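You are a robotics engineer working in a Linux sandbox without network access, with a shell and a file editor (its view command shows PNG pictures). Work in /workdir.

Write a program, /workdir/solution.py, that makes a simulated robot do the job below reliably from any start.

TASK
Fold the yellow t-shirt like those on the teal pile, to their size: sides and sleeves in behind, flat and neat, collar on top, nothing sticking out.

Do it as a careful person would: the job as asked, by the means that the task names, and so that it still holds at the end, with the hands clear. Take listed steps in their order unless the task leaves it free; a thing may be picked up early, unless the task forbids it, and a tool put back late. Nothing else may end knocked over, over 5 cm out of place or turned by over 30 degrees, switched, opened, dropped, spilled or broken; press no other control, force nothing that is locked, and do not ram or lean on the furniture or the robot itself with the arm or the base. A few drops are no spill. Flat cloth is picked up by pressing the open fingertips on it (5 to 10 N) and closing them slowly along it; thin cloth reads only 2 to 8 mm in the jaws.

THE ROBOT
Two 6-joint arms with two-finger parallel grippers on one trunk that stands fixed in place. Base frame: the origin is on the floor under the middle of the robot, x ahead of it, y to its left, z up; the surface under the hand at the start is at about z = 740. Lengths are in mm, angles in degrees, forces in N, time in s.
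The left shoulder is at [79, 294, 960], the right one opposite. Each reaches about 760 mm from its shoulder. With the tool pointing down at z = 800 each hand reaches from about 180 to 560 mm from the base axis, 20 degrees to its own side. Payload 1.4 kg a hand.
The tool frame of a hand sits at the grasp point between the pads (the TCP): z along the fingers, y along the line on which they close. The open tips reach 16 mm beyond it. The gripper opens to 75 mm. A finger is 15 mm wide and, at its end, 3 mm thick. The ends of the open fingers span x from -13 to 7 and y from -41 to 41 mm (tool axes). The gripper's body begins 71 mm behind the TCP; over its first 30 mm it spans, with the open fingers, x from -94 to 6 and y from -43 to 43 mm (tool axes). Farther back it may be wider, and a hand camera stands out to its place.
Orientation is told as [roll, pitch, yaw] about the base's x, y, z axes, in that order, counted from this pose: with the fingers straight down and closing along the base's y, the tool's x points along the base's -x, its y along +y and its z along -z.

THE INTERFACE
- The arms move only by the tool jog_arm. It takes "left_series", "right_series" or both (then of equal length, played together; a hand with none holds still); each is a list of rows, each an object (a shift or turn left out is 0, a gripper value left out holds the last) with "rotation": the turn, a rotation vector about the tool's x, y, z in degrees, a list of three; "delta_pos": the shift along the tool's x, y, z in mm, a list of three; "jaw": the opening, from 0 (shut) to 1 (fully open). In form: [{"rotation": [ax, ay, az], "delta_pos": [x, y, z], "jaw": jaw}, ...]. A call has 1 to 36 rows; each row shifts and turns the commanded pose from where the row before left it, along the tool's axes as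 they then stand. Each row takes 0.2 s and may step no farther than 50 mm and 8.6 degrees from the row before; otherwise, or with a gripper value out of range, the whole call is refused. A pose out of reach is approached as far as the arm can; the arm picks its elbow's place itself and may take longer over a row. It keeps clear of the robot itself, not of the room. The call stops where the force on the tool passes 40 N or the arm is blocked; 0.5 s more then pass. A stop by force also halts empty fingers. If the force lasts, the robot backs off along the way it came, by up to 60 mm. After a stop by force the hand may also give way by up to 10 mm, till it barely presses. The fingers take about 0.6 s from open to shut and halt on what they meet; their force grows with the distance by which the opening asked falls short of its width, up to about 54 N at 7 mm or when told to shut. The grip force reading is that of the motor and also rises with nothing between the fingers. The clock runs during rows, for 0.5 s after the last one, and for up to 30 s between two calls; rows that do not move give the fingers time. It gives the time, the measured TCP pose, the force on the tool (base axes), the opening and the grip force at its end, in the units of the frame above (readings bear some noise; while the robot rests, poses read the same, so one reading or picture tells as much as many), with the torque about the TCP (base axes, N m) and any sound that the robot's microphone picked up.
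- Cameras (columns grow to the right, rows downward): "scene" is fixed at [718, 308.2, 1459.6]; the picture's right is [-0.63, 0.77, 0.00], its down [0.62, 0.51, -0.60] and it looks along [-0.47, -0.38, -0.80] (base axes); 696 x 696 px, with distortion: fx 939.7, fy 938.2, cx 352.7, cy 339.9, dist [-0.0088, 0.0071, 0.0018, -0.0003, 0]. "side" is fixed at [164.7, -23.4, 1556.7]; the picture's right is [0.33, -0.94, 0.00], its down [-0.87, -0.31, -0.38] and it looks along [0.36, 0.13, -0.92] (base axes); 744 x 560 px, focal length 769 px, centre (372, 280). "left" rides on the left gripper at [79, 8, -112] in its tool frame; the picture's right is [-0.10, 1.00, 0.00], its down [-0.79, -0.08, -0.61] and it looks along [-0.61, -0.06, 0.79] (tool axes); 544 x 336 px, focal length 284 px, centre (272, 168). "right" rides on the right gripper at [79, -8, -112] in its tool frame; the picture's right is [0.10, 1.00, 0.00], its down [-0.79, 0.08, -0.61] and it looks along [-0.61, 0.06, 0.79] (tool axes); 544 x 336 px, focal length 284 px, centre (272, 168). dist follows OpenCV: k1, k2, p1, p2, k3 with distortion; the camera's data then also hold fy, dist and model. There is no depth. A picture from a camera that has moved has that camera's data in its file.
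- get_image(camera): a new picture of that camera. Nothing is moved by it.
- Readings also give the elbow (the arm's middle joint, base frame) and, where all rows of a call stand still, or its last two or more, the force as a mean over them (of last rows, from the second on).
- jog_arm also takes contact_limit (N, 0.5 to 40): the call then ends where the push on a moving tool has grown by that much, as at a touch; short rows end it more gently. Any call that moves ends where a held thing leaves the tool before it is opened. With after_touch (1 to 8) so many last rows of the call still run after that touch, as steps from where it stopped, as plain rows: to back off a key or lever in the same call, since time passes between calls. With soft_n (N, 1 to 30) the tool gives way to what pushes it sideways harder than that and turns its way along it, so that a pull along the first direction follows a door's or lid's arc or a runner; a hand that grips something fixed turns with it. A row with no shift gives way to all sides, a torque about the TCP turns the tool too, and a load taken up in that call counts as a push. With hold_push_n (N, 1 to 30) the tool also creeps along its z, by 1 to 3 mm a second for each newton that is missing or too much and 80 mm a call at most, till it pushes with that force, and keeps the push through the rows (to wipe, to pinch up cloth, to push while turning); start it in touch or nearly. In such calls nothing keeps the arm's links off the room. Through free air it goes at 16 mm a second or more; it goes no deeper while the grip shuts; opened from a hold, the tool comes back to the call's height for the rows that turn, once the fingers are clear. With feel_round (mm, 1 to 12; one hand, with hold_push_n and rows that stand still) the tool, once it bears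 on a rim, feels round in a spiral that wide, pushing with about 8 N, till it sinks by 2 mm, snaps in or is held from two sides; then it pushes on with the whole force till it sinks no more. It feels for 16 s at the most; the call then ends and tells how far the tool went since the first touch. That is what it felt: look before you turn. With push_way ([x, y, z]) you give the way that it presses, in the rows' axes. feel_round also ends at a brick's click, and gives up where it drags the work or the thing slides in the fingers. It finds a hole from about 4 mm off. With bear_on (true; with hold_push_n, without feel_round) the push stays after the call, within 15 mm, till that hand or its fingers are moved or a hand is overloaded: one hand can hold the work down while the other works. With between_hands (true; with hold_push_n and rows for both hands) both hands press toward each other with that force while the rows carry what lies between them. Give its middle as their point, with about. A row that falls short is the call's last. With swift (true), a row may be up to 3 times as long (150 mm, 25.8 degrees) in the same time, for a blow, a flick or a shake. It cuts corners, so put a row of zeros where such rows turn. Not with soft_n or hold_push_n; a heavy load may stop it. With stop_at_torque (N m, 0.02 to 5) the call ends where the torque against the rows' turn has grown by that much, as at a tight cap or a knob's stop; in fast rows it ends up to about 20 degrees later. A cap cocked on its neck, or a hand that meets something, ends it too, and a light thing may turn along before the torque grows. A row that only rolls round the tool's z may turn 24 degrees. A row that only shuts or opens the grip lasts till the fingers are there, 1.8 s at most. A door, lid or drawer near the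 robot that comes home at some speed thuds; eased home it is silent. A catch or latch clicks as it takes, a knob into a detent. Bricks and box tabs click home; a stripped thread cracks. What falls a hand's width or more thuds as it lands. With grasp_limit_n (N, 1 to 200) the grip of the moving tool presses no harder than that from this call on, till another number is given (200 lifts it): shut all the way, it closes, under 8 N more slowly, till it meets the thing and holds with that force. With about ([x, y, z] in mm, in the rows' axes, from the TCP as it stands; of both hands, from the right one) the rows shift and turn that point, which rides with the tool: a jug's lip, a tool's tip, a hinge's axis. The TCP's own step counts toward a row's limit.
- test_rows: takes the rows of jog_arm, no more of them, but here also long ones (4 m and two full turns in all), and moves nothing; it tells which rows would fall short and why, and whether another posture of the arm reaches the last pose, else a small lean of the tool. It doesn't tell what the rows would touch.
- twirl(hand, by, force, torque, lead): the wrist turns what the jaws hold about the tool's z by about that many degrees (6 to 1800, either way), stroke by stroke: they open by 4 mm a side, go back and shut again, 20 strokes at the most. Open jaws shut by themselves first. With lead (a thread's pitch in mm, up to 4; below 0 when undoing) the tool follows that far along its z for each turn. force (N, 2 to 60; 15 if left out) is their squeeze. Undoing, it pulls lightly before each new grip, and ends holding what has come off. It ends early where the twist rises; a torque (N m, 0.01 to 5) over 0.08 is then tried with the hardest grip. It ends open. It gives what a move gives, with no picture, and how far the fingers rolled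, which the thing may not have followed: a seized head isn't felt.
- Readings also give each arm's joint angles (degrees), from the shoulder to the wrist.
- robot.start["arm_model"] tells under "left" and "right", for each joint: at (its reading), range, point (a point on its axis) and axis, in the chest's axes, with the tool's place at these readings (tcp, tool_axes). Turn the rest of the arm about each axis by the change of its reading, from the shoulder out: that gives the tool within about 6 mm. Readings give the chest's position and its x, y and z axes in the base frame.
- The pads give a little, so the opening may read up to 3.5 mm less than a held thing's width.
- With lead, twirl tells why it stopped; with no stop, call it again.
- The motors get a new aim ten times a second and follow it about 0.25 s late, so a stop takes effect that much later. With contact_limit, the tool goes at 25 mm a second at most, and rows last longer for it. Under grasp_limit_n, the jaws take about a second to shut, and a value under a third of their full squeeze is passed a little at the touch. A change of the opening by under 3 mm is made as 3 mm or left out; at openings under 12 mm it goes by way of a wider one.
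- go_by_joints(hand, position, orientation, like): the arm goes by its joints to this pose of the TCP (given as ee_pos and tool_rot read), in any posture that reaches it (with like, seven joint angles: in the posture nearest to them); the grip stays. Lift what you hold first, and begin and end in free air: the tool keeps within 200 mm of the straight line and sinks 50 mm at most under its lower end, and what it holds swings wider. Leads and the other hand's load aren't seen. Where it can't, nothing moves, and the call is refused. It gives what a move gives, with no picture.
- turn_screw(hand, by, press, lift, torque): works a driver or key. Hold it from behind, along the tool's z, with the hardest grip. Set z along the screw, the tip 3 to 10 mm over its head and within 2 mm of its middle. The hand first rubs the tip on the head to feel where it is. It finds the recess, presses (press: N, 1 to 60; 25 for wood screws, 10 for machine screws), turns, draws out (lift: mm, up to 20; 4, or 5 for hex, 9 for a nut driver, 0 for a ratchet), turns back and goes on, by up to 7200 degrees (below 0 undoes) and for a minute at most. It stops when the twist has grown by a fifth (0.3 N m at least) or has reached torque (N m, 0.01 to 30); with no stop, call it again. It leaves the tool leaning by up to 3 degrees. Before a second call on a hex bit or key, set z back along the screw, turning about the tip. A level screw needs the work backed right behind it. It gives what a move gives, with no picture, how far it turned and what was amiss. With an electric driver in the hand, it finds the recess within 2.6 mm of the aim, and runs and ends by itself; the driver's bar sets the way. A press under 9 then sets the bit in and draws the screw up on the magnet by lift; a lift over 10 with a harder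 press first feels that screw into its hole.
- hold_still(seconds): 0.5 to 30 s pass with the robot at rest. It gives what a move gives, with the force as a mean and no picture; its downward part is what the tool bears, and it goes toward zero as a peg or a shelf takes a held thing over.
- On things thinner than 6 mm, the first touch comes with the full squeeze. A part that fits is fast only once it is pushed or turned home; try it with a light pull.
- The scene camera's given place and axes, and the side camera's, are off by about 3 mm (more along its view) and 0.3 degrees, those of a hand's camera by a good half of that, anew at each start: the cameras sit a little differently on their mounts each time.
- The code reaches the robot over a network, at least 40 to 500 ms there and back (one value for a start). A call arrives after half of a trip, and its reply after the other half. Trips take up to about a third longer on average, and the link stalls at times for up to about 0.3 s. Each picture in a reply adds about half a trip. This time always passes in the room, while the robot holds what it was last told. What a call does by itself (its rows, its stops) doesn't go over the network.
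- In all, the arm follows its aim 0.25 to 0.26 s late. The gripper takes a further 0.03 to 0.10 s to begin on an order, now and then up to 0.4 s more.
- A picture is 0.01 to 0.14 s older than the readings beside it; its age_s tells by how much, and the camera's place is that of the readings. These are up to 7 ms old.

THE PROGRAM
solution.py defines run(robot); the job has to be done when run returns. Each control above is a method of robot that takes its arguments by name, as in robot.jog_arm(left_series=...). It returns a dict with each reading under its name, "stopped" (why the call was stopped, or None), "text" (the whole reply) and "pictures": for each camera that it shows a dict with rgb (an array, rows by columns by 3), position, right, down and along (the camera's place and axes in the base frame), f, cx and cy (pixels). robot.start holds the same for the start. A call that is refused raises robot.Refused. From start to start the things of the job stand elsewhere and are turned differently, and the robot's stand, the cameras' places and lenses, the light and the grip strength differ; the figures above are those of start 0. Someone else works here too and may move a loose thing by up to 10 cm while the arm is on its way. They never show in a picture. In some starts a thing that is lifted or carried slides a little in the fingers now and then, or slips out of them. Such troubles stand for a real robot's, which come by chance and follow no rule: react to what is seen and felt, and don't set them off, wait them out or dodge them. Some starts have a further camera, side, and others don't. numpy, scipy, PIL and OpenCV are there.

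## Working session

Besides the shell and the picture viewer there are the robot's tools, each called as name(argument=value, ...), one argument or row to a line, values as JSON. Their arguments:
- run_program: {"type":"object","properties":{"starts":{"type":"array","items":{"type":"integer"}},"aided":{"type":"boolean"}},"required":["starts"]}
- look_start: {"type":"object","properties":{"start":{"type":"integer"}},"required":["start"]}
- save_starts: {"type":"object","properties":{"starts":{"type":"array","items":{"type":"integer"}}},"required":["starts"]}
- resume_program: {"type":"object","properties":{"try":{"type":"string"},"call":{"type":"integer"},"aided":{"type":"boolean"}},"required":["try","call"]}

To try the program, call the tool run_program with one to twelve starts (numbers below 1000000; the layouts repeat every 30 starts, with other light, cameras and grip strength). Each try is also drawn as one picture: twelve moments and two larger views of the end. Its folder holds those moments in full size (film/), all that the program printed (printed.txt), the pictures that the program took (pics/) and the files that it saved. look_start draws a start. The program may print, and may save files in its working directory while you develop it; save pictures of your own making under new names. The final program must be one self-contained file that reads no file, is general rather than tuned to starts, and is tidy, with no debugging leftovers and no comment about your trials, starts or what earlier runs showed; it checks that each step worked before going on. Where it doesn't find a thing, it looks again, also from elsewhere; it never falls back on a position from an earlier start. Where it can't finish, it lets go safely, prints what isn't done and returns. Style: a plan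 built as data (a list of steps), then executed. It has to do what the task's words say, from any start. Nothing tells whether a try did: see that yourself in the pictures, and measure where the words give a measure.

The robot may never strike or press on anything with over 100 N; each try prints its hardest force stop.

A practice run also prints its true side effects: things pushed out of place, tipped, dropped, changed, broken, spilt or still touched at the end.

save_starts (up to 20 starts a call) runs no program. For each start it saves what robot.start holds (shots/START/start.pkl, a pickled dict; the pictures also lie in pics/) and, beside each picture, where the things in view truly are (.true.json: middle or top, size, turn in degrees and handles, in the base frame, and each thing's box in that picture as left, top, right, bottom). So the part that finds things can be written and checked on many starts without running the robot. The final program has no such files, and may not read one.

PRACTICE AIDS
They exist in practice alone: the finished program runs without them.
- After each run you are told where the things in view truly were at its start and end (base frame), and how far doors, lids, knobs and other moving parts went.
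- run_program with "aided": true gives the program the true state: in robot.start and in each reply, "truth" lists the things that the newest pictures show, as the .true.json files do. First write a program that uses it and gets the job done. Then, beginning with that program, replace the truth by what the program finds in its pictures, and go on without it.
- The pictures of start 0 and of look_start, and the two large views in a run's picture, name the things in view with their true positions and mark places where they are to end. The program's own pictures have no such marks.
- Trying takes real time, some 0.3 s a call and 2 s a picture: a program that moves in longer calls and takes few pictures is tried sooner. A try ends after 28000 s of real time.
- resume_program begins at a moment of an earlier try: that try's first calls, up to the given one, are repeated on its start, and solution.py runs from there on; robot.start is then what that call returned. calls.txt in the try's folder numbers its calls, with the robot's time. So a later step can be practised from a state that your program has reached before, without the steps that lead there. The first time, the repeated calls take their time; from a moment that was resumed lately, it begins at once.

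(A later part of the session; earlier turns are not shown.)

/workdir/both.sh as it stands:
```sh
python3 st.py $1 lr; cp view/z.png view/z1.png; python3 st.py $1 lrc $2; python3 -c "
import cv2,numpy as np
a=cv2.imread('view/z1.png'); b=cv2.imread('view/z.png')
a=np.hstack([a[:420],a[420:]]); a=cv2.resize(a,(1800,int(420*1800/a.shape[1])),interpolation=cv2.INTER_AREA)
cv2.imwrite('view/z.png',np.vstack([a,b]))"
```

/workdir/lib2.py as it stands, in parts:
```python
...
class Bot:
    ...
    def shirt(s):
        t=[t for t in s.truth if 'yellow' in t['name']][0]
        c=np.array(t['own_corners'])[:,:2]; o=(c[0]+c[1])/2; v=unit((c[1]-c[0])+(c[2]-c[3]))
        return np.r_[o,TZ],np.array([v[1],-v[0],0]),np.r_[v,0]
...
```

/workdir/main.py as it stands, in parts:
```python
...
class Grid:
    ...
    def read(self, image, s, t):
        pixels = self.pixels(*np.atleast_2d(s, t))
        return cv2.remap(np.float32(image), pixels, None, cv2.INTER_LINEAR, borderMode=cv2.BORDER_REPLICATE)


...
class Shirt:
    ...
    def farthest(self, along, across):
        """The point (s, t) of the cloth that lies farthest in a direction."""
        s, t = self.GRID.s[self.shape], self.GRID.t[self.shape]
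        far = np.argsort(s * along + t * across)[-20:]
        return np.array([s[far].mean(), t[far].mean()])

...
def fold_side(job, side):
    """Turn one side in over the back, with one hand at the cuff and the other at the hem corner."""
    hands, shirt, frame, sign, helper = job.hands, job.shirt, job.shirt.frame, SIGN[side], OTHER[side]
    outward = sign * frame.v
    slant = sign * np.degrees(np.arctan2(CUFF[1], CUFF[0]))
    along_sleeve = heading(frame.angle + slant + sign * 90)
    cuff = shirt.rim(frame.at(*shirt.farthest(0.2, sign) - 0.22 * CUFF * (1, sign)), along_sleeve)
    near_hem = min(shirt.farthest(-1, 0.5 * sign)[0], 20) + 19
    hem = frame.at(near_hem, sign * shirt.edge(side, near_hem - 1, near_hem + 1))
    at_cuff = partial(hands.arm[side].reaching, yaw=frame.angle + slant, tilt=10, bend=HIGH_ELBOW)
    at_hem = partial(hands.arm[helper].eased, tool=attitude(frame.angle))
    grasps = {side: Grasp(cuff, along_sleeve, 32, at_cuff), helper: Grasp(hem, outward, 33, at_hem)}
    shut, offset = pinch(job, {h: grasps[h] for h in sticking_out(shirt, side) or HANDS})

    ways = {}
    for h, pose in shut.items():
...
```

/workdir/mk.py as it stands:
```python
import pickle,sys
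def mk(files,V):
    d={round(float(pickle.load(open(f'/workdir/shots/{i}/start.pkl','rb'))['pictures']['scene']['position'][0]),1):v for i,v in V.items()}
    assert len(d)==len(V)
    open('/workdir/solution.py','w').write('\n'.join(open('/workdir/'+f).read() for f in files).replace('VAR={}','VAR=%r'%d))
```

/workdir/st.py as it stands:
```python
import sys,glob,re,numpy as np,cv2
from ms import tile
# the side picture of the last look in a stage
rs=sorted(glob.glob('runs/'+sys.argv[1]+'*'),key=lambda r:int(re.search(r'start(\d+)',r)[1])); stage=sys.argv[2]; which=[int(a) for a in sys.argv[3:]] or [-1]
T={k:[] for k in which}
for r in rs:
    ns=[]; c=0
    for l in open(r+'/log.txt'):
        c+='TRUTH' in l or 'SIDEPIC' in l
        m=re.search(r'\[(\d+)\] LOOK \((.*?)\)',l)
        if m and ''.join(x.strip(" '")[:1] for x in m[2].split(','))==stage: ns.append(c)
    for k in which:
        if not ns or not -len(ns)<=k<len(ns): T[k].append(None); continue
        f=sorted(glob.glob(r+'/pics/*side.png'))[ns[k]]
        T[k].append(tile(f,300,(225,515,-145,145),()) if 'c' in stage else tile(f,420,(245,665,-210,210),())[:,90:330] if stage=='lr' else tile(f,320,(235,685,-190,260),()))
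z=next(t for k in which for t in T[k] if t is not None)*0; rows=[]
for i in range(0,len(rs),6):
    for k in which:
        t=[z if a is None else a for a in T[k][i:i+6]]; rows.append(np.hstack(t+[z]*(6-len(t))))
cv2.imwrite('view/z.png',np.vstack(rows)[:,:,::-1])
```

```bash
cd /workdir && for d in runs/035_*; do echo $d; grep -h "LOOK\|SURV\|Could\|Not done\|folded to\|!!\|SLID\|INJ" $d/log.txt | grep -v "'collar') \[2[89]" | sed 's/seen [0-9.]* //; s/rect//' | cut -c1-150; done; bash both.sh 035 -1
```

```text
runs/035_start0
[3] LOOK () [354.0, 59.0] 2.7 like 0.986 L [150, 150, 191, 234, 146] R [149, 149, 190, 233, 146] s -1 395  [397.0, 473.0]
SLID to [270.0, 48.0] 0.0
[11] LOOK () [266.0, 50.0] -0.7 like 0.990 L [150, 150, 191, 234, 147] R [150, 150, 190, 233, 146] s 0 395  [396.0, 473.0]
[28] LOOK ('right',) [263.0, 43.0] -0.3 like 0.968 L [147, 148, 187, 231, 142] R [85, 81, 79, 81, 84] s 0 394  [395.0, 318.0]
SLID to [266.0, -8.0] 0.0
[36] LOOK ('right',) [264.0, 9.0] -2.3 like 0.959 L [152, 148, 188, 225, 137] R [81, 83, 83, 82, 82] s 3 392  [390.0, 317.0]
SLID to [266.0, -8.0] 0.0
[44] LOOK ('right',) [265.0, 6.0] -2.0 like 0.961 L [152, 148, 189, 226, 138] R [81, 83, 83, 83, 83] s 3 391  [389.0, 318.0]
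[65] LOOK ('left', 'right') [261.0, 17.0] -2.7 like 0.950 L [84, 87, 83, 81, 79] R [88, 86, 84, 81, 80] s 4 393  [390.0, 177.0]
[86] LOOK ('left', 'right', 'collar') [246.0, 12.0] 0.7 like 0.948 L [87, 92, 91, 89] R [86, 89, 94, 94] s 2 199  [198.0, 188.0]
SLID to [285.0, 0.0] 0.0
[94] LOOK ('left', 'right', 'collar') [279.0, 9.0] -3.3 like 0.945 L [85, 92, 91, 92] R [82, 89, 94, 93] s 4 199  [197.0, 188.0]
[103] LOOK ('left', 'right', 'collar') [278.0, 8.0] -4.0 like 0.948 L [87, 91, 91, 94] R [84, 91, 95, 95] s 2 199  [198.0, 190.0]
The shirt is folded to about 198 x 190 mm.
runs/035_start106
[6] LOOK () [322.0, 98.0] 3.3 like 0.987 L [148, 148, 189, 229, 146] R [148, 149, 192, 231, 144] s -1 395  [397.0, 472.0]
SLID to [270.0, 113.0] 0.0
[17] LOOK () [265.0, 111.0] 1.3 like 0.984 L [148, 148, 189, 229, 146] R [148, 147, 191, 231, 143] s -1 396  [398.0, 470.0]
[49] LOOK ('right',) [259.0, 96.0] 3.3 like 0.962 L [144, 144, 189, 229, 146] R [77, 80, 80, 83, 85] s -1 395  [397.0, 322.0]
SLID to [266.0, -8.0] 0.0
[57] LOOK ('right',) [263.0, -7.0] 0.3 like 0.947 L [149, 146, 187, 229, 135] R [75, 82, 83, 83, 82] s 2 392  [391.0, 320.0]
[74] LOOK ('left', 'right') [258.0, 11.0] -1.7 like 0.931 L [80, 81, 78, 80, 80] R [79, 81, 81, 81, 79] s 2 392  [392.0, 163.0]
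[91] LOOK ('left', 'right', 'collar') [239.0, 11.0] -1.0 like 0.917 L [78, 86, 89, 89] R [85, 85, 86, 87] s 7 197  [191.0, 180.0]
SLID to [285.0, 0.0] 0.0
The shirt is folded to about 192 x 183 mm.
runs/035_start13
[3] LOOK () [295.0, 48.0] 2.7 like 0.986 L [149, 149, 190, 233, 146] R [150, 150, 191, 233, 147] s -1 395  [397.0, 472.0]
SLID to [270.0, 8.0] 0.0
[11] LOOK () [269.0, 13.0] -0.7 like 0.975 L [149, 148, 191, 232, 143] R [148, 149, 189, 232, 142] s 0 394  [394.0, 469.0]
INJECTED short
[28] LOOK ('right',) [269.0, 1.0] 0.3 like 0.958 L [151, 150, 188, 233, 145] R [93, 87, 79, 81, 82] s -1 392  [395.0, 328.0]
[45] LOOK ('left', 'right') [262.0, 1.0] 2.3 like 0.966 L [84, 83, 84, 87, 85] R [83, 84, 81, 85, 86] s -2 395  [398.0, 173.0]
[62] LOOK ('left', 'right', 'collar') [254.0, -2.0] 3.3 like 0.915 L [85, 87, 89, 86] R [85, 86, 86, 86] s 6 197  [193.0, 181.0]
SLID to [285.0, 0.0] 0.0
The shirt is folded to about 195 x 185 mm.
runs/035_start136
[3] LOOK () [320.0, 98.0] 3.0 like 0.986 L [149, 149, 190, 233, 145] R [149, 149, 189, 232, 146] s 0 395  [396.0, 471.0]
SURVEYED teal 182 blind [] place [270.0, 93.0, 740.0]
[8] LOOK () [320.0, 98.0] 3.0 like 0.986 L [149, 149, 190, 233, 145] R [149, 149, 189, 232, 146] s 0 395  [396.0, 471.0]
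SLID to [270.0, 103.0] 0.0
[16] LOOK () [266.0, 101.0] 1.3 like 0.983 L [148, 148, 189, 231, 144] R [148, 149, 191, 232, 144] s 0 394  [395.0, 470.0]
[33] LOOK ('right',) [260.0, 99.0] 0.7 like 0.946 L [143, 145, 186, 229, 140] R [81, 78, 78, 79, 83] s 1 392  [392.0, 315.0]
SLID to [266.0, -8.0] 0.0
[41] LOOK ('right',) [262.0, -3.0] -1.0 like 0.944 L [147, 147, 187, 226, 137] R [77, 80, 82, 81, 82] s 6 392  [387.0, 315.0]
[58] LOOK ('left', 'right') [260.0, 9.0] -1.7 like 0.928 L [81, 82, 79, 80, 82] R [81, 81, 81, 79, 79] s 5 390  [386.0, 167.0]
[75] LOOK ('left', 'right', 'collar') [231.0, 10.0] -1.7 like 0.924 L [79, 86, 88, 88] R [85, 83, 87, 85] s 9 198  [190.0, 179.0]
SLID to [285.0, 0.0] 0.0
The shirt is folded to about 191 x 180 mm.
runs/035_start16
[3] LOOK () [320.0, 101.0] 3.3 like 0.988 L [150, 149, 190, 233, 147] R [149, 150, 191, 233, 146] s -1 395  [397.0, 472.0]
SURVEYED teal 174 blind [] place [270.0, 88.0, 740.0]
[8] LOOK () [320.0, 101.0] 3.3 like 0.988 L [150, 149, 190, 233, 147] R [149, 150, 191, 233, 147] s 0 395  [397.0, 472.0]
SLID to [270.0, 108.0] 0.0
[16] LOOK () [265.0, 107.0] 1.0 like 0.987 L [150, 150, 191, 233, 146] R [149, 149, 190, 232, 144] s -1 394  [396.0, 471.0]
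[42] LOOK ('right',) [258.0, 90.0] 2.7 like 0.937 L [142, 143, 183, 227, 140] R [78, 76, 76, 79, 81] s 0 394  [395.0, 310.0]
SLID to [266.0, -8.0] 0.0
[50] LOOK ('right',) [261.0, -6.0] 0.0 like 0.929 L [147, 143, 185, 222, 133] R [75, 80, 79, 80, 81] s 3 392  [390.0, 311.0]
[67] LOOK ('left', 'right') [257.0, 7.0] -1.0 like 0.940 L [82, 83, 81, 80, 80] R [80, 81, 80, 80, 79] s 4 392  [389.0, 165.0]
[88] LOOK ('left', 'right', 'collar') [235.0, -1.0] 5.7 like 0.934 L [81, 87, 87, 87] R [84, 85, 87, 87] s 4 198  [196.0, 176.0]
SLID to [285.0, 0.0] 0.0
The shirt is folded to about 199 x 183 mm.
runs/035_start3
[3] LOOK () [281.0, 85.0] -9.7 like 0.982 L [149, 149, 189, 232, 145] R [148, 148, 189, 231, 144] s 1 394  [395.0, 470.0]
SLID to [270.0, 8.0] 0.0
[11] LOOK () [274.0, 14.0] -0.7 like 0.975 L [149, 147, 189, 230, 142] R [147, 148, 188, 229, 141] s 1 394  [394.0, 469.0]
[28] LOOK ('right',) [270.0, 8.0] -0.3 like 0.942 L [145, 145, 183, 228, 139] R [83, 80, 78, 78, 77] s 2 392  [392.0, 311.0]
SLID to [266.0, -8.0] 0.0
[36] LOOK ('right',) [264.0, -5.0] 0.3 like 0.942 L [149, 146, 184, 227, 136] R [83, 82, 80, 77, 76] s 2 391  [390.0, 313.0]
INJECTED short
[53] LOOK ('left', 'right') [261.0, 10.0] -0.3 like 0.936 L [95, 89, 82, 84, 83] R [91, 89, 86, 83, 81] s 3 391  [389.0, 186.0]
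[70] LOOK ('left', 'right', 'collar') [244.0, 14.0] 0.7 like 0.912 L [91, 97, 98, 98] R [94, 94, 96, 97] s 5 199  [195.0, 195.0]
SLID to [285.0, 0.0] 0.0
The shirt is folded to about 197 x 196 mm.
runs/035_start46
[6] LOOK () [322.0, 100.0] 3.3 like 0.980 L [148, 148, 190, 233, 147] R [149, 149, 190, 229, 146] s 0 390  [391.0, 471.0]
SURVEYED teal 216 blind [] place [270.0, 98.0, 740.0]
[14] LOOK () [322.0, 100.0] 3.3 like 0.980 L [148, 148, 189, 233, 147] R [149, 149, 190, 229, 146] s 0 391  [392.0, 471.0]
SLID to [270.0, 103.0] 0.0
[22] LOOK () [264.0, 102.0] 0.3 like 0.983 L [148, 148, 190, 232, 146] R [149, 149, 190, 233, 146] s 0 395  [396.0, 470.0]
[48] LOOK ('right',) [259.0, 86.0] 2.0 like 0.953 L [143, 144, 186, 228, 142] R [81, 81, 78, 81, 83] s 0 394  [395.0, 316.0]
SLID to [266.0, -8.0] 0.0
[56] LOOK ('right',) [266.0, -7.0] -0.3 like 0.952 L [149, 147, 189, 224, 133] R [77, 81, 82, 82, 84] s 1 395  [395.0, 316.0]
[73] LOOK ('left', 'right') [266.0, 5.0] -2.3 like 0.934 L [80, 80, 80, 80, 82] R [81, 81, 78, 75, 84] s -1 395  [398.0, 167.0]
[90] LOOK ('left', 'right', 'collar') [244.0, 3.0] -0.3 like 0.899 L [82, 83, 85, 81] R [80, 82, 84, 86] s 8 199  [192.0, 173.0]
SLID to [285.0, 0.0] 0.0
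The shirt is folded to about 191 x 173 mm.
runs/035_start49
[3] LOOK () [217.0, 78.0] 15.3 like 0.987 L [148, 148, 192, 232, 145] R [149, 149, 189, 229, 146] s -1 395  [398.0, 472.0]
SURVEYED teal 199 blind [] place [270.0, 33.0, 740.0]
[8] LOOK () [217.0, 78.0] 15.3 like 0.987 L [148, 148, 192, 232, 145] R [149, 149, 189, 229, 146] s -1 395  [398.0, 472.0]
SLID to [270.0, 33.0] 0.0
[22] LOOK () [270.0, 29.0] 1.0 like 0.982 L [150, 150, 192, 230, 142] R [147, 149, 193, 230, 145] s 0 395  [396.0, 471.0]
[45] LOOK ('right',) [268.0, 21.0] 1.3 like 0.969 L [145, 147, 191, 230, 140] R [81, 77, 83, 84, 84] s -1 395  [397.0, 321.0]
SLID to [266.0, -8.0] 0.0
[59] LOOK ('right',) [264.0, -3.0] 0.0 like 0.961 L [149, 149, 191, 228, 136] R [76, 85, 83, 85, 78] s 1 395  [395.0, 320.0]
[82] LOOK ('left', 'right') [262.0, 9.0] -1.3 like 0.970 L [83, 82, 82, 83, 85] R [81, 84, 80, 82, 84] s 1 395  [395.0, 169.0]
[103] LOOK ('left', 'right', 'collar') [242.0, 9.0] -3.3 like 0.920 L [87, 85, 87, 88] R [90, 90, 81, 84] s 4 199  [196.0, 178.0]
SLID to [285.0, 0.0] 0.0
The shirt is folded to about 197 x 183 mm.
runs/035_start59
[6] LOOK () [264.0, 103.0] 10.7 like 0.988 L [148, 148, 191, 232, 146] R [150, 150, 191, 229, 146] s -1 397  [399.0, 472.0]
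SURVEYED teal 274 blind [] place [270.0, 33.0, 740.0]
[17] LOOK () [264.0, 103.0] 10.7 like 0.988 L [148, 148, 191, 232, 146] R [150, 150, 191, 229, 146] s -1 397  [399.0, 472.0]
SLID to [270.0, 48.0] 0.0
[28] LOOK () [270.0, 49.0] 0.0 like 0.983 L [149, 149, 191, 229, 146] R [148, 149, 192, 230, 146] s -2 395  [398.0, 470.0]
[45] LOOK ('right',) [267.0, 42.0] -0.3 like 0.985 L [147, 149, 192, 229, 146] R [82, 82, 81, 84, 84] s -2 396  [398.0, 322.0]
SLID to [266.0, -8.0] 0.0
[53] LOOK ('right',) [267.0, -1.0] -1.3 like 0.987 L [151, 150, 195, 229, 146] R [83, 85, 83, 85, 86] s -3 396  [399.0, 323.0]
[70] LOOK ('left', 'right') [263.0, 5.0] -1.3 like 0.971 L [83, 80, 80, 84, 85] R [80, 82, 81, 84, 84] s -4 396  [400.0, 170.0]
[87] LOOK ('left', 'right', 'collar') [247.0, 4.0] -2.3 like 0.911 L [84, 85, 87, 86] R [83, 82, 86, 91] s 4 198  [196.0, 178.0]
SLID to [285.0, 0.0] 0.0
The shirt is folded to about 195 x 182 mm.
runs/035_start600496
[3] LOOK () [320.0, 98.0] 3.3 like 0.988 L [148, 149, 192, 234, 148] R [150, 150, 190, 229, 151] s -1 396  [398.0, 473.0]
SURVEYED teal 192 blind [] place [270.0, 93.0, 740.0]
[8] LOOK () [320.0, 98.0] 3.3 like 0.988 L [148, 149, 192, 234, 148] R [150, 150, 190, 229, 151] s -1 396  [398.0, 473.0]
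SLID to [270.0, 93.0] 0.0
[16] LOOK () [266.0, 91.0] 0.0 like 0.987 L [149, 149, 192, 234, 147] R [149, 150, 190, 235, 146] s -1 395  [397.0, 475.0]
[46] LOOK ('right',) [258.0, 77.0] 2.0 like 0.932 L [141, 141, 183, 226, 141] R [77, 75, 75, 77, 79] s 0 395  [396.0, 308.0]
SLID to [266.0, -8.0] 0.0
[54] LOOK ('right',) [261.0, -7.0] 0.3 like 0.918 L [148, 144, 185, 219, 132] R [72, 77, 77, 76, 84] s 2 395  [394.0, 314.0]
[71] LOOK ('left', 'right') [257.0, 15.0] -2.0 like 0.924 L [79, 80, 79, 80, 82] R [78, 80, 79, 77, 75] s 0 393  [394.0, 166.0]
[96] LOOK ('left', 'right', 'collar') [239.0, 10.0] 1.3 like 0.897 L [83, 84, 84, 83] R [79, 82, 85, 84] s 4 199  [197.0, 173.0]
SLID to [285.0, 0.0] 0.0
The shirt is folded to about 194 x 175 mm.
runs/035_start76
[3] LOOK () [320.0, 102.0] 3.3 like 0.987 L [150, 149, 190, 233, 147] R [149, 149, 191, 232, 146] s -1 395  [397.0, 472.0]
SURVEYED teal 185 blind [] place [270.0, 93.0, 740.0]
[8] LOOK () [320.0, 102.0] 3.3 like 0.987 L [150, 150, 190, 233, 147] R [149, 149, 191, 232, 146] s -1 395  [397.0, 472.0]
SLID to [270.0, 108.0] 0.0
[16] LOOK () [265.0, 107.0] 0.7 like 0.987 L [149, 149, 189, 232, 146] R [149, 149, 191, 233, 146] s 0 395  [396.0, 471.0]
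[42] LOOK ('right',) [259.0, 92.0] 2.7 like 0.929 L [142, 142, 181, 225, 138] R [76, 76, 76, 77, 77] s 1 394  [395.0, 305.0]
SLID to [266.0, -8.0] 0.0
[50] LOOK ('right',) [260.0, -9.0] 1.3 like 0.910 L [149, 143, 182, 218, 130] R [71, 78, 80, 79, 77] s 4 392  [389.0, 308.0]
[67] LOOK ('left', 'right') [257.0, 8.0] 0.7 like 0.954 L [81, 84, 81, 85, 86] R [79, 83, 85, 84, 82] s 1 390  [390.0, 171.0]
[84] LOOK ('left', 'right', 'collar') [242.0, 1.0] 4.7 like 0.934 L [89, 91, 93, 85] R [88, 88, 90, 91] s 8 199  [193.0, 185.0]
SLID to [285.0, 0.0] 0.0
The shirt is folded to about 196 x 189 mm.
runs/035_start9
[3] LOOK () [188.0, 122.0] -1.0 like 0.987 L [149, 149, 191, 233, 148] R [149, 149, 190, 229, 146] s -1 396  [398.0, 472.0]
SURVEYED teal 151 blind [] place [270.0, 8.0, 740.0]
[8] LOOK () [188.0, 124.0] -1.3 like 0.987 L [148, 149, 192, 233, 147] R [150, 149, 189, 229, 146] s -2 396  [399.0, 472.0]
SLID to [270.0, 8.0] 0.0
[19] LOOK () [272.0, 9.0] 0.3 like 0.985 L [149, 149, 192, 230, 142] R [149, 150, 195, 222, 146] s -1 396  [397.0, 463.0]
[39] LOOK ('right',) [270.0, 1.0] 0.0 like 0.980 L [148, 148, 189, 230, 141] R [83, 78, 82, 84, 84] s -2 396  [399.0, 318.0]
[59] LOOK ('left', 'right') [264.0, 13.0] -1.7 like 0.971 L [79, 82, 83, 83, 84] R [83, 78, 82, 82, 84] s -2 396  [399.0, 174.0]
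[84] LOOK ('left', 'right', 'collar') [245.0, 14.0] -1.0 like 0.916 L [81, 83, 86, 91] R [90, 84, 87, 88] s 3 199  [197.0, 181.0]
SLID to [285.0, 0.0] 0.0
The shirt is folded to about 198 x 181 mm.
```

View /workdir/view/z.png

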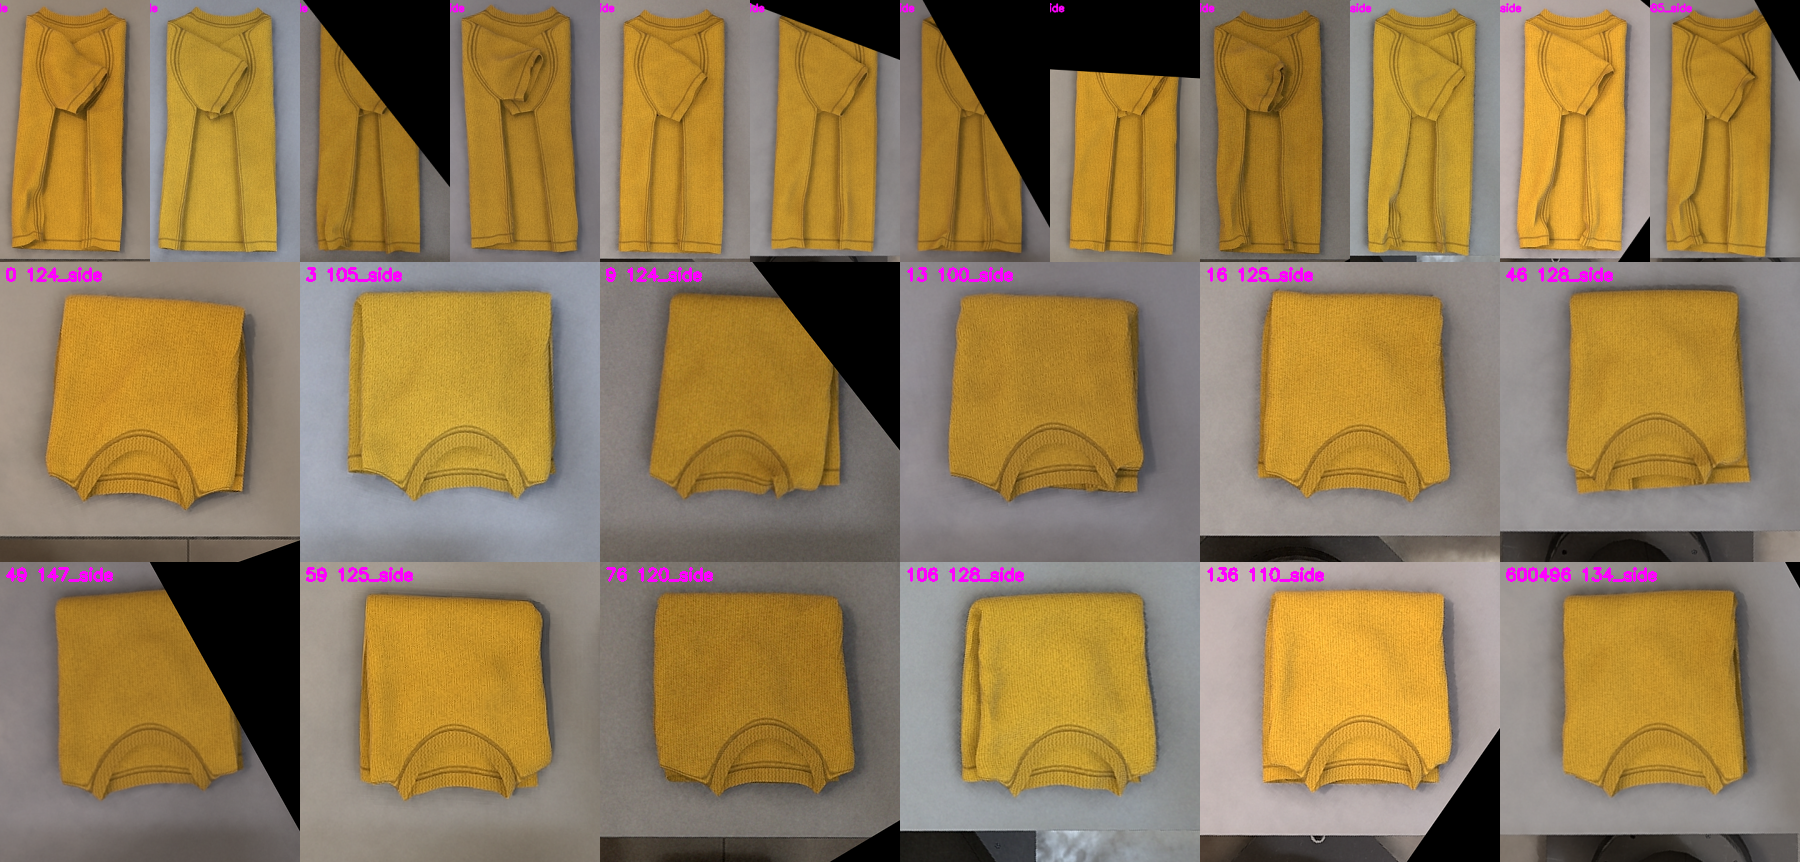

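```bash
cd /workdir && python3 - <<'E'
s=open('main.py').read()
a='near_hem = min(shirt.farthest(-1, 0.5 * sign)[0], 20) + 19'
assert a in s
s=s.replace(a,'near_hem = np.clip(shirt.farthest(-1, 0.5 * sign)[0] + 12, 20, 35)')
open('main.py','w').write(s)
from mk import mk
mk(['main.py','dev.py'],{3:{'short':{2:('right',0.15)}},13:{'short':{1:('left',0.15)}},12:{'short':{2:('right',-0.05)}},15:{'short':{1:('left',0.0)}},18:{'slip':{2:('right',0.5)}}})
E
```

```text
(no output)
```

run_program(
  starts=[3,13,12,15,18,2,8,17,21,25,27,28],
  aided=true,
)

```text
start 3: the program ran to its end; ended at 184 s after 102 calls; force stops 0; side effects: none; picture: runs/036_start3/film.png
truly, at the start (base frame, mm): yellow t-shirt middle [483.0, 50.0, 742.0], its own corners (two of the hem, then the upper outer ends) [[256.0, -64.0, 742.0], [306.0, 233.0, 742.0], [621.0, 260.0, 743.0], [544.0, -194.0, 743.0]], the middle of its top edge [660.0, 20.0, 742.0], 100% lying open; folded teal t-shirt middle [452.0, -371.0, 770.0], turned -110.0 degrees; folded teal t-shirt middle [455.0, -369.0, 750.0], turned -112.0 degrees
truly, at the end (base frame, mm): yellow t-shirt middle [394.0, 2.0, 750.0], its own corners (two of the hem, then the upper outer ends) [[306.0, -34.0, 755.0], [309.0, 62.0, 751.0], [372.0, -35.0, 748.0], [358.0, 44.0, 751.0]], the middle of its top edge [295.0, 6.0, 748.0], 30% lying open; folded teal t-shirt middle [452.0, -371.0, 770.0], turned -110.0 degrees; folded teal t-shirt middle [455.0, -369.0, 750.0], turned -112.0 degrees

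start 13: the program ran to its end; ended at 189 s after 98 calls; force stops 0; side effects: none; picture: runs/036_start13/film.png
truly, at the start (base frame, mm): yellow t-shirt middle [494.0, 53.0, 742.0], its own corners (two of the hem, then the upper outer ends) [[296.0, -106.0, 742.0], [282.0, 194.0, 742.0], [584.0, 288.0, 743.0], [605.0, -172.0, 743.0]], the middle of its top edge [674.0, 62.0, 742.0], 100% lying open; folded teal t-shirt middle [360.0, -417.0, 770.0], turned -93.0 degrees; folded teal t-shirt middle [365.0, -412.0, 750.0], turned -95.0 degrees
truly, at the end (base frame, mm): yellow t-shirt middle [391.0, 0.0, 750.0], its own corners (two of the hem, then the upper outer ends) [[292.0, -49.0, 753.0], [298.0, 37.0, 750.0], [356.0, -33.0, 745.0], [382.0, 34.0, 754.0]], the middle of its top edge [302.0, -13.0, 747.0], 29% lying open; folded teal t-shirt middle [360.0, -417.0, 770.0], turned -93.0 degrees; folded teal t-shirt middle [365.0, -412.0, 750.0], turned -95.0 degrees; glazed lid middle [414.0, 545.0, 758.0], turned 0.0 degrees; short divider middle [414.0, 725.0, 770.0], turned 0.0 degrees; divider rack middle [414.0, 725.0, 753.0], turned -90.0 degrees; short divider middle [414.0, 757.0, 770.0], turned 0.0 degrees

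start 12: the program ran to its end; ended at 166 s after 94 calls; force stops 0; side effects: none; picture: runs/036_start12/film.png
truly, at the start (base frame, mm): yellow t-shirt middle [458.0, 43.0, 742.0], its own corners (two of the hem, then the upper outer ends) [[253.0, -108.0, 742.0], [252.0, 193.0, 742.0], [558.0, 274.0, 743.0], [560.0, -187.0, 743.0]], the middle of its top edge [638.0, 44.0, 742.0], 100% lying open; folded teal t-shirt middle [454.0, -393.0, 770.0], turned -81.0 degrees; folded teal t-shirt middle [459.0, -384.0, 750.0], turned -83.0 degrees
truly, at the end (base frame, mm): yellow t-shirt middle [393.0, -3.0, 751.0], its own corners (two of the hem, then the upper outer ends) [[304.0, -49.0, 750.0], [308.0, 48.0, 750.0], [390.0, -25.0, 745.0], [362.0, 36.0, 755.0]], the middle of its top edge [296.0, -13.0, 747.0], 30% lying open; glazed lid middle [414.0, 545.0, 758.0], turned 0.0 degrees; folded teal t-shirt middle [454.0, -393.0, 770.0], turned -81.0 degrees; folded teal t-shirt middle [459.0, -384.0, 750.0], turned -83.0 degrees; short divider middle [414.0, 725.0, 770.0], turned 0.0 degrees; divider rack middle [414.0, 725.0, 753.0], turned -90.0 degrees; short divider middle [414.0, 757.0, 770.0], turned 0.0 degrees

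start 15: the program ran to its end; ended at 174 s after 102 calls; force stops 0; side effects: none; picture: runs/036_start15/film.png
truly, at the start (base frame, mm): yellow t-shirt middle [457.0, 123.0, 742.0], its own corners (two of the hem, then the upper outer ends) [[230.0, 7.0, 742.0], [278.0, 305.0, 742.0], [593.0, 335.0, 743.0], [520.0, -120.0, 743.0]], the middle of its top edge [634.0, 95.0, 742.0], 100% lying open; folded teal t-shirt middle [413.0, -344.0, 770.0], turned -94.0 degrees; folded teal t-shirt middle [419.0, -339.0, 750.0], turned -97.0 degrees; glazed lid middle [414.0, 595.0, 758.0], turned 0.0 degrees
truly, at the end (base frame, mm): yellow t-shirt middle [387.0, -4.0, 750.0], its own corners (two of the hem, then the upper outer ends) [[290.0, -44.0, 750.0], [302.0, 24.0, 749.0], [355.0, -49.0, 748.0], [375.0, 40.0, 755.0]], the middle of its top edge [295.0, -11.0, 747.0], 29% lying open; folded teal t-shirt middle [413.0, -344.0, 770.0], turned -94.0 degrees; folded teal t-shirt middle [419.0, -339.0, 750.0], turned -97.0 degrees

start 18: the program ran to its end; ended at 127 s after 85 calls; force stops 0; side effects: none; picture: runs/036_start18/film.png
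truly, at the start (base frame, mm): yellow t-shirt middle [466.0, -55.0, 742.0], its own corners (two of the hem, then the upper outer ends) [[280.0, -229.0, 742.0], [244.0, 70.0, 742.0], [539.0, 185.0, 743.0], [593.0, -272.0, 743.0]], the middle of its top edge [645.0, -34.0, 742.0], 100% lying open; folded teal t-shirt middle [428.0, -516.0, 770.0], turned -89.0 degrees; folded teal t-shirt middle [434.0, -511.0, 750.0], turned -92.0 degrees
truly, at the end (base frame, mm): yellow t-shirt middle [394.0, 8.0, 750.0], its own corners (two of the hem, then the upper outer ends) [[305.0, -32.0, 756.0], [308.0, 49.0, 746.0], [360.0, -20.0, 745.0], [369.0, 54.0, 755.0]], the middle of its top edge [299.0, 7.0, 747.0], 29% lying open; folded teal t-shirt middle [428.0, -516.0, 770.0], turned -89.0 degrees; glazed lid middle [414.0, 445.0, 758.0], turned 0.0 degrees; folded teal t-shirt middle [434.0, -511.0, 750.0], turned -92.0 degrees

start 2: the program ran to its end; ended at 181 s after 99 calls; force stops 0; side effects: none; picture: runs/036_start2/film.png
truly, at the start (base frame, mm): yellow t-shirt middle [457.0, -52.0, 742.0], its own corners (two of the hem, then the upper outer ends) [[321.0, -267.0, 742.0], [212.0, 14.0, 742.0], [468.0, 199.0, 743.0], [635.0, -230.0, 743.0]], the middle of its top edge [625.0, 13.0, 742.0], 100% lying open; folded teal t-shirt middle [322.0, -465.0, 770.0], turned -76.0 degrees; folded teal t-shirt middle [326.0, -455.0, 750.0], turned -78.0 degrees
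truly, at the end (base frame, mm): yellow t-shirt middle [393.0, 6.0, 751.0], its own corners (two of the hem, then the upper outer ends) [[308.0, -29.0, 750.0], [309.0, 42.0, 751.0], [359.0, -21.0, 745.0], [365.0, 46.0, 760.0]], the middle of its top edge [301.0, 0.0, 747.0], 27% lying open; folded teal t-shirt middle [322.0, -465.0, 770.0], turned -76.0 degrees; folded teal t-shirt middle [326.0, -455.0, 750.0], turned -78.0 degrees; glazed lid middle [364.0, 445.0, 758.0], turned 0.0 degrees; short divider middle [364.0, 625.0, 770.0], turned 0.0 degrees; divider rack middle [364.0, 625.0, 753.0], turned -90.0 degrees; short divider middle [364.0, 657.0, 770.0], turned 0.0 degrees

start 8: the program ran to its end; ended at 157 s after 91 calls; force stops 0; side effects: none; picture: runs/036_start8/film.png
truly, at the start (base frame, mm): yellow t-shirt middle [436.0, 58.0, 742.0], its own corners (two of the hem, then the upper outer ends) [[205.0, -49.0, 742.0], [264.0, 246.0, 742.0], [580.0, 264.0, 743.0], [490.0, -188.0, 743.0]], the middle of its top edge [612.0, 23.0, 742.0], 100% lying open; folded teal t-shirt middle [315.0, -343.0, 770.0], turned -113.0 degrees; folded teal t-shirt middle [318.0, -341.0, 750.0], turned -115.0 degrees
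truly, at the end (base frame, mm): yellow t-shirt middle [391.0, -1.0, 751.0], its own corners (two of the hem, then the upper outer ends) [[305.0, -24.0, 751.0], [312.0, 53.0, 751.0], [369.0, -28.0, 755.0], [357.0, 41.0, 754.0]], the middle of its top edge [294.0, 0.0, 744.0], 29% lying open; folded teal t-shirt middle [315.0, -343.0, 770.0], turned -113.0 degrees; glazed lid middle [364.0, 545.0, 758.0], turned 0.0 degrees; folded teal t-shirt middle [318.0, -341.0, 750.0], turned -115.0 degrees

start 17: the program ran to its end; ended at 143 s after 83 calls; force stops 0; side effects: none; picture: runs/036_start17/film.png
truly, at the start (base frame, mm): yellow t-shirt middle [505.0, 2.0, 742.0], its own corners (two of the hem, then the upper outer ends) [[335.0, -188.0, 742.0], [273.0, 107.0, 742.0], [556.0, 248.0, 743.0], [651.0, -202.0, 743.0]], the middle of its top edge [681.0, 39.0, 742.0], 100% lying open; folded teal t-shirt middle [395.0, -397.0, 770.0], turned -92.0 degrees; folded teal t-shirt middle [401.0, -393.0, 750.0], turned -95.0 degrees
truly, at the end (base frame, mm): yellow t-shirt middle [397.0, -5.0, 751.0], its own corners (two of the hem, then the upper outer ends) [[316.0, -34.0, 750.0], [321.0, 32.0, 749.0], [380.0, -25.0, 745.0], [361.0, 40.0, 754.0]], the middle of its top edge [297.0, -2.0, 744.0], 29% lying open; folded teal t-shirt middle [395.0, -397.0, 770.0], turned -92.0 degrees; glazed lid middle [414.0, 495.0, 758.0], turned 0.0 degrees; folded teal t-shirt middle [401.0, -393.0, 750.0], turned -95.0 degrees; short divider middle [414.0, 675.0, 770.0], turned 0.0 degrees; divider rack middle [414.0, 675.0, 753.0], turned -90.0 degrees; short divider middle [414.0, 707.0, 770.0], turned 0.0 degrees

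start 21: the program ran to its end; ended at 183 s after 111 calls; force stops 0; side effects: none; picture: runs/036_start21/film.png
truly, at the start (base frame, mm): yellow t-shirt middle [463.0, -10.0, 742.0], its own corners (two of the hem, then the upper outer ends) [[296.0, -202.0, 742.0], [229.0, 91.0, 742.0], [510.0, 237.0, 743.0], [612.0, -212.0, 743.0]], the middle of its top edge [638.0, 30.0, 742.0], 100% lying open; folded teal t-shirt middle [433.0, -443.0, 770.0], turned -102.0 degrees; folded teal t-shirt middle [437.0, -440.0, 750.0], turned -105.0 degrees
truly, at the end (base frame, mm): yellow t-shirt middle [389.0, 2.0, 751.0], its own corners (two of the hem, then the upper outer ends) [[304.0, -24.0, 750.0], [313.0, 41.0, 749.0], [356.0, -30.0, 748.0], [358.0, 47.0, 755.0]], the middle of its top edge [293.0, -5.0, 745.0], 28% lying open; folded teal t-shirt middle [433.0, -443.0, 770.0], turned -102.0 degrees; glazed lid middle [414.0, 495.0, 758.0], turned 0.0 degrees; folded teal t-shirt middle [437.0, -440.0, 750.0], turned -105.0 degrees; short divider middle [414.0, 675.0, 770.0], turned 0.0 degrees; divider rack middle [414.0, 675.0, 753.0], turned -90.0 degrees; short divider middle [414.0, 707.0, 770.0], turned 0.0 degrees

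start 25: the program ran to its end; ended at 144 s after 83 calls; force stops 0; side effects: none; picture: runs/036_start25/film.png
truly, at the start (base frame, mm): yellow t-shirt middle [410.0, -4.0, 742.0], its own corners (two of the hem, then the upper outer ends) [[182.0, -117.0, 742.0], [234.0, 180.0, 742.0], [549.0, 205.0, 743.0], [469.0, -248.0, 743.0]], the middle of its top edge [587.0, -35.0, 742.0], 100% lying open; folded teal t-shirt middle [364.0, -428.0, 770.0], turned -73.0 degrees; folded teal t-shirt middle [368.0, -418.0, 750.0], turned -75.0 degrees
truly, at the end (base frame, mm): yellow t-shirt middle [390.0, -5.0, 751.0], its own corners (two of the hem, then the upper outer ends) [[310.0, -52.0, 750.0], [304.0, 33.0, 751.0], [383.0, -33.0, 745.0], [353.0, 27.0, 756.0]], the middle of its top edge [294.0, 14.0, 742.0], 29% lying open; folded teal t-shirt middle [364.0, -428.0, 770.0], turned -73.0 degrees; folded teal t-shirt middle [368.0, -418.0, 750.0], turned -75.0 degrees; glazed lid middle [364.0, 495.0, 758.0], turned 0.0 degrees

start 27: the program ran to its end; ended at 156 s after 87 calls; force stops 0; side effects: none; picture: runs/036_start27/film.png
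truly, at the start (base frame, mm): yellow t-shirt middle [451.0, 85.0, 742.0], its own corners (two of the hem, then the upper outer ends) [[233.0, -47.0, 742.0], [260.0, 253.0, 742.0], [572.0, 305.0, 743.0], [531.0, -154.0, 743.0]], the middle of its top edge [630.0, 69.0, 742.0], 100% lying open; folded teal t-shirt middle [459.0, -367.0, 770.0], turned -89.0 degrees; folded teal t-shirt middle [465.0, -362.0, 750.0], turned -92.0 degrees; glazed lid middle [414.0, 595.0, 758.0], turned 0.0 degrees
truly, at the end (base frame, mm): yellow t-shirt middle [391.0, -5.0, 751.0], its own corners (two of the hem, then the upper outer ends) [[306.0, -40.0, 750.0], [304.0, 29.0, 752.0], [366.0, -56.0, 750.0], [352.0, 29.0, 753.0]], the middle of its top edge [295.0, 9.0, 747.0], 28% lying open; folded teal t-shirt middle [459.0, -367.0, 770.0], turned -89.0 degrees; folded teal t-shirt middle [465.0, -362.0, 750.0], turned -92.0 degrees

start 28: the program ran to its end; ended at 125 s after 79 calls; force stops 0; side effects: none; picture: runs/036_start28/film.png
truly, at the start (base frame, mm): yellow t-shirt middle [470.0, 96.0, 742.0], its own corners (two of the hem, then the upper outer ends) [[289.0, -83.0, 742.0], [245.0, 215.0, 742.0], [537.0, 338.0, 743.0], [603.0, -118.0, 743.0]], the middle of its top edge [648.0, 122.0, 742.0], 100% lying open; folded teal t-shirt middle [428.0, -348.0, 770.0], turned -78.0 degrees; folded teal t-shirt middle [432.0, -338.0, 750.0], turned -80.0 degrees
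truly, at the end (base frame, mm): yellow t-shirt middle [386.0, -8.0, 750.0], its own corners (two of the hem, then the upper outer ends) [[300.0, -37.0, 756.0], [304.0, 28.0, 750.0], [356.0, -46.0, 749.0], [349.0, 34.0, 754.0]], the middle of its top edge [291.0, -10.0, 747.0], 28% lying open; folded teal t-shirt middle [428.0, -348.0, 770.0], turned -78.0 degrees; glazed lid middle [414.0, 595.0, 758.0], turned 0.0 degrees; folded teal t-shirt middle [432.0, -338.0, 750.0], turned -80.0 degrees; divider rack middle [414.0, 775.0, 753.0], turned -90.0 degrees
```

```bash
cd /workdir && for d in runs/036_*; do echo $d; grep -h "LOOK\|SURV\|Could\|Not done\|folded to\|!!\|INJ" $d/log.txt | grep -v "'collar') \[" | sed 's/seen [0-9.]* //; s/rect.*//; s/LOOK //' | cut -c1-150; done; bash both.sh 036 -1
```

```text
runs/036_start12
[3] () [253.0, 42.0] 0.3 like 0.986 L [149, 149, 189, 232, 146] R [149, 150, 190, 232, 146] s -1 394 
[11] () [269.0, 9.0] 0.3 like 0.981 L [150, 150, 191, 231, 142] R [147, 148, 190, 232, 143] s 0 393 
[28] ('right',) [265.0, 3.0] 0.0 like 0.968 L [147, 148, 188, 232, 143] R [84, 83, 80, 81, 81] s 1 393 
INJECTED short
[45] ('left', 'right') [259.0, 24.0] -2.0 like 0.918 L [113, 89, 81, 82, 82] R [88, 88, 84, 81, 79] s 3 391 
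[60] ('left', 'right') [256.0, 23.0] -1.3 like 0.958 L [79, 88, 84, 81, 79] R [85, 85, 83, 82, 82] s 3 392 
The shirt is folded to about 198 x 190 mm.
runs/036_start13
[3] () [295.0, 48.0] 2.7 like 0.986 L [149, 149, 190, 233, 146] R [150, 150, 191, 233, 147] s -1 395 
[11] () [269.0, 12.0] -0.7 like 0.975 L [150, 148, 191, 232, 141] R [148, 149, 189, 231, 140] s -1 392 
INJECTED short
[32] ('right',) [266.0, -1.0] -0.3 like 0.940 L [154, 153, 191, 236, 148] R [109, 95, 85, 82, 81] s 1 392 
[47] ('right',) [263.0, -2.0] -0.3 like 0.971 L [150, 151, 190, 235, 147] R [85, 89, 86, 83, 81] s 1 392 
[64] ('left', 'right') [257.0, -0.0] 1.0 like 0.956 L [88, 86, 85, 86, 86] R [82, 90, 86, 84, 82] s 1 393 
The shirt is folded to about 194 x 185 mm.
runs/036_start15
[3] () [260.0, 156.0] -9.0 like 0.984 L [149, 150, 191, 233, 146] R [150, 150, 191, 234, 148] s -2 395 
[11] () [272.0, 10.0] 0.0 like 0.979 L [151, 150, 192, 231, 140] R [148, 149, 192, 234, 145] s -1 393 
INJECTED short
[28] ('right',) [269.0, -8.0] 2.0 like 0.939 L [154, 153, 190, 235, 146] R [114, 97, 85, 82, 80] s 0 392 
[43] ('right',) [268.0, -17.0] 3.3 like 0.958 L [154, 153, 190, 235, 148] R [94, 92, 85, 82, 80] s 0 393 
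[60] ('left', 'right') [260.0, -18.0] 5.3 like 0.954 L [85, 83, 81, 81, 82] R [83, 85, 81, 79, 77] s -1 395 
[68] ('left', 'right') [262.0, -14.0] 3.3 like 0.949 L [84, 84, 82, 81, 80] R [84, 85, 80, 79, 78] s 2 395 
The shirt is folded to about 196 x 184 mm.
runs/036_start17
[3] () [303.0, -39.0] 12.0 like 0.984 L [149, 149, 189, 233, 145] R [149, 149, 190, 232, 145] s 0 394 
[11] () [270.0, 7.0] 0.7 like 0.978 L [147, 146, 188, 228, 141] R [147, 147, 190, 230, 143] s 0 394 
[28] ('right',) [266.0, 2.0] 0.3 like 0.964 L [146, 147, 188, 231, 141] R [82, 81, 78, 81, 82] s 1 392 
[45] ('left', 'right') [259.0, 8.0] 0.7 like 0.955 L [84, 83, 81, 82, 81] R [84, 84, 80, 81, 82] s 3 391 
The shirt is folded to about 205 x 179 mm.
runs/036_start18
[3] () [263.0, -80.0] 6.7 like 0.985 L [149, 150, 191, 234, 147] R [150, 150, 190, 234, 148] s -2 395 
[11] () [270.0, 6.0] 0.0 like 0.982 L [149, 150, 192, 234, 146] R [151, 149, 191, 231, 141] s -1 394 
[28] ('right',) [266.0, 1.0] 0.3 like 0.960 L [146, 146, 186, 232, 146] R [82, 81, 79, 80, 80] s 1 394 
INJECTED
[51] ('left', 'right') [261.0, 13.0] 0.3 like 0.969 L [86, 85, 85, 84, 85] R [84, 87, 85, 84, 84] s 2 392 
The shirt is folded to about 198 x 191 mm.
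runs/036_start2
[3] () [265.0, -128.0] 21.3 like 0.985 L [149, 149, 190, 231, 144] R [149, 149, 190, 232, 145] s -1 394 
[11] () [271.0, -10.0] 2.7 like 0.957 L [143, 145, 188, 231, 145] R [153, 146, 189, 221, 133] s 1 392 
[19] () [271.0, -4.0] 1.7 like 0.957 L [142, 145, 189, 229, 144] R [151, 145, 189, 221, 134] s 1 393 
[36] ('right',) [269.0, -14.0] 2.3 like 0.945 L [144, 146, 186, 230, 141] R [87, 80, 77, 81, 82] s 2 390 
[53] ('left', 'right') [264.0, -15.0] 4.0 like 0.963 L [82, 83, 82, 84, 84] R [84, 82, 81, 83, 84] s 3 392 
[61] ('left', 'right') [262.0, -9.0] 1.7 like 0.945 L [80, 83, 82, 85, 83] R [87, 81, 81, 85, 86] s 6 390 
The shirt is folded to about 193 x 184 mm.
runs/036_start21
[6] () [264.0, -57.0] 12.7 like 0.983 L [150, 150, 191, 232, 147] R [149, 149, 192, 232, 145] s -2 400 
[17] () [274.0, 1.0] 0.7 like 0.984 L [149, 149, 189, 231, 146] R [150, 149, 191, 232, 145] s -2 399 
[37] ('right',) [272.0, -7.0] 1.3 like 0.971 L [146, 146, 189, 232, 143] R [81, 82, 81, 84, 87] s -3 393 
[54] ('left', 'right') [268.0, 2.0] 0.7 like 0.953 L [88, 78, 76, 91, 93] R [80, 85, 84, 85, 86] s -3 395 
The shirt is folded to about 198 x 186 mm.
runs/036_start25
[3] () [208.0, 30.0] -10.0 like 0.984 L [149, 148, 189, 231, 144] R [148, 149, 189, 232, 144] s -1 394 
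[11] () [268.0, 8.0] -0.7 like 0.971 L [148, 147, 186, 225, 139] R [148, 147, 186, 229, 140] s 1 393 
[28] ('right',) [261.0, 4.0] -1.7 like 0.971 L [147, 149, 191, 232, 145] R [79, 83, 82, 84, 88] s 1 393 
[45] ('left', 'right') [257.0, 8.0] -1.7 like 0.951 L [86, 82, 81, 81, 81] R [81, 85, 82, 82, 83] s 3 390 
The shirt is folded to about 200 x 185 mm.
runs/036_start27
[3] () [248.0, 106.0] -5.0 like 0.984 L [149, 148, 189, 231, 144] R [149, 149, 191, 231, 143] s -1 394 
[11] () [270.0, 21.0] -2.0 like 0.975 L [149, 148, 190, 230, 140] R [148, 149, 189, 232, 143] s 2 393 
[28] ('right',) [264.0, 15.0] -3.7 like 0.961 L [144, 147, 191, 231, 143] R [83, 80, 82, 85, 89] s 0 392 
[36] ('right',) [264.0, 5.0] -2.0 like 0.957 L [147, 148, 192, 230, 140] R [81, 82, 83, 84, 89] s 4 391 
[53] ('left', 'right') [261.0, 10.0] -2.7 like 0.932 L [76, 82, 81, 79, 79] R [83, 81, 80, 80, 83] s 2 389 
The shirt is folded to about 193 x 178 mm.
runs/036_start28
[3] () [273.0, 69.0] 8.3 like 0.985 L [149, 149, 190, 233, 147] R [149, 150, 192, 233, 147] s -2 395 
[11] () [269.0, 13.0] -1.0 like 0.981 L [150, 149, 190, 231, 144] R [148, 149, 191, 233, 145] s 0 394 
[28] ('right',) [266.0, 7.0] -1.7 like 0.960 L [144, 146, 188, 231, 144] R [82, 81, 78, 80, 82] s 0 393 
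[45] ('left', 'right') [259.0, 20.0] -2.0 like 0.966 L [83, 83, 80, 83, 84] R [83, 84, 82, 82, 82] s 2 393 
The shirt is folded to about 199 x 181 mm.
runs/036_start3
[3] () [281.0, 85.0] -9.7 like 0.982 L [149, 149, 189, 232, 145] R [148, 148, 189, 231, 144] s 1 394 
[11] () [274.0, 18.0] -1.3 like 0.977 L [148, 147, 190, 230, 142] R [148, 149, 189, 230, 142] s 1 393 
[28] ('right',) [269.0, 13.0] -1.7 like 0.956 L [145, 146, 187, 229, 140] R [80, 81, 79, 80, 82] s 1 392 
[36] ('right',) [264.0, -3.0] -0.3 like 0.956 L [148, 147, 189, 228, 138] R [79, 83, 81, 80, 81] s 4 391 
INJECTED short
[53] ('left', 'right') [261.0, 15.0] -1.7 like 0.920 L [105, 87, 79, 81, 82] R [85, 88, 83, 81, 79] s 6 390 
[68] ('left', 'right') [258.0, 18.0] -2.0 like 0.952 L [85, 86, 84, 82, 81] R [85, 86, 83, 81, 81] s 4 391 
The shirt is folded to about 197 x 186 mm.
runs/036_start8
[3] () [237.0, 98.0] -11.3 like 0.986 L [149, 149, 191, 233, 145] R [150, 149, 190, 233, 146] s -1 395 
[11] () [271.0, 20.0] -1.3 like 0.983 L [149, 149, 189, 230, 142] R [149, 149, 190, 233, 145] s 1 394 
[28] ('right',) [265.0, 12.0] -1.3 like 0.949 L [144, 146, 186, 229, 141] R [81, 80, 78, 79, 79] s 1 393 
[36] ('right',) [265.0, 4.0] -1.3 like 0.950 L [148, 147, 187, 227, 136] R [78, 82, 82, 80, 79] s 3 391 
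[57] ('left', 'right') [261.0, 15.0] -1.3 like 0.963 L [83, 85, 85, 83, 83] R [82, 85, 84, 82, 81] s 3 390 
The shirt is folded to about 198 x 180 mm.
```

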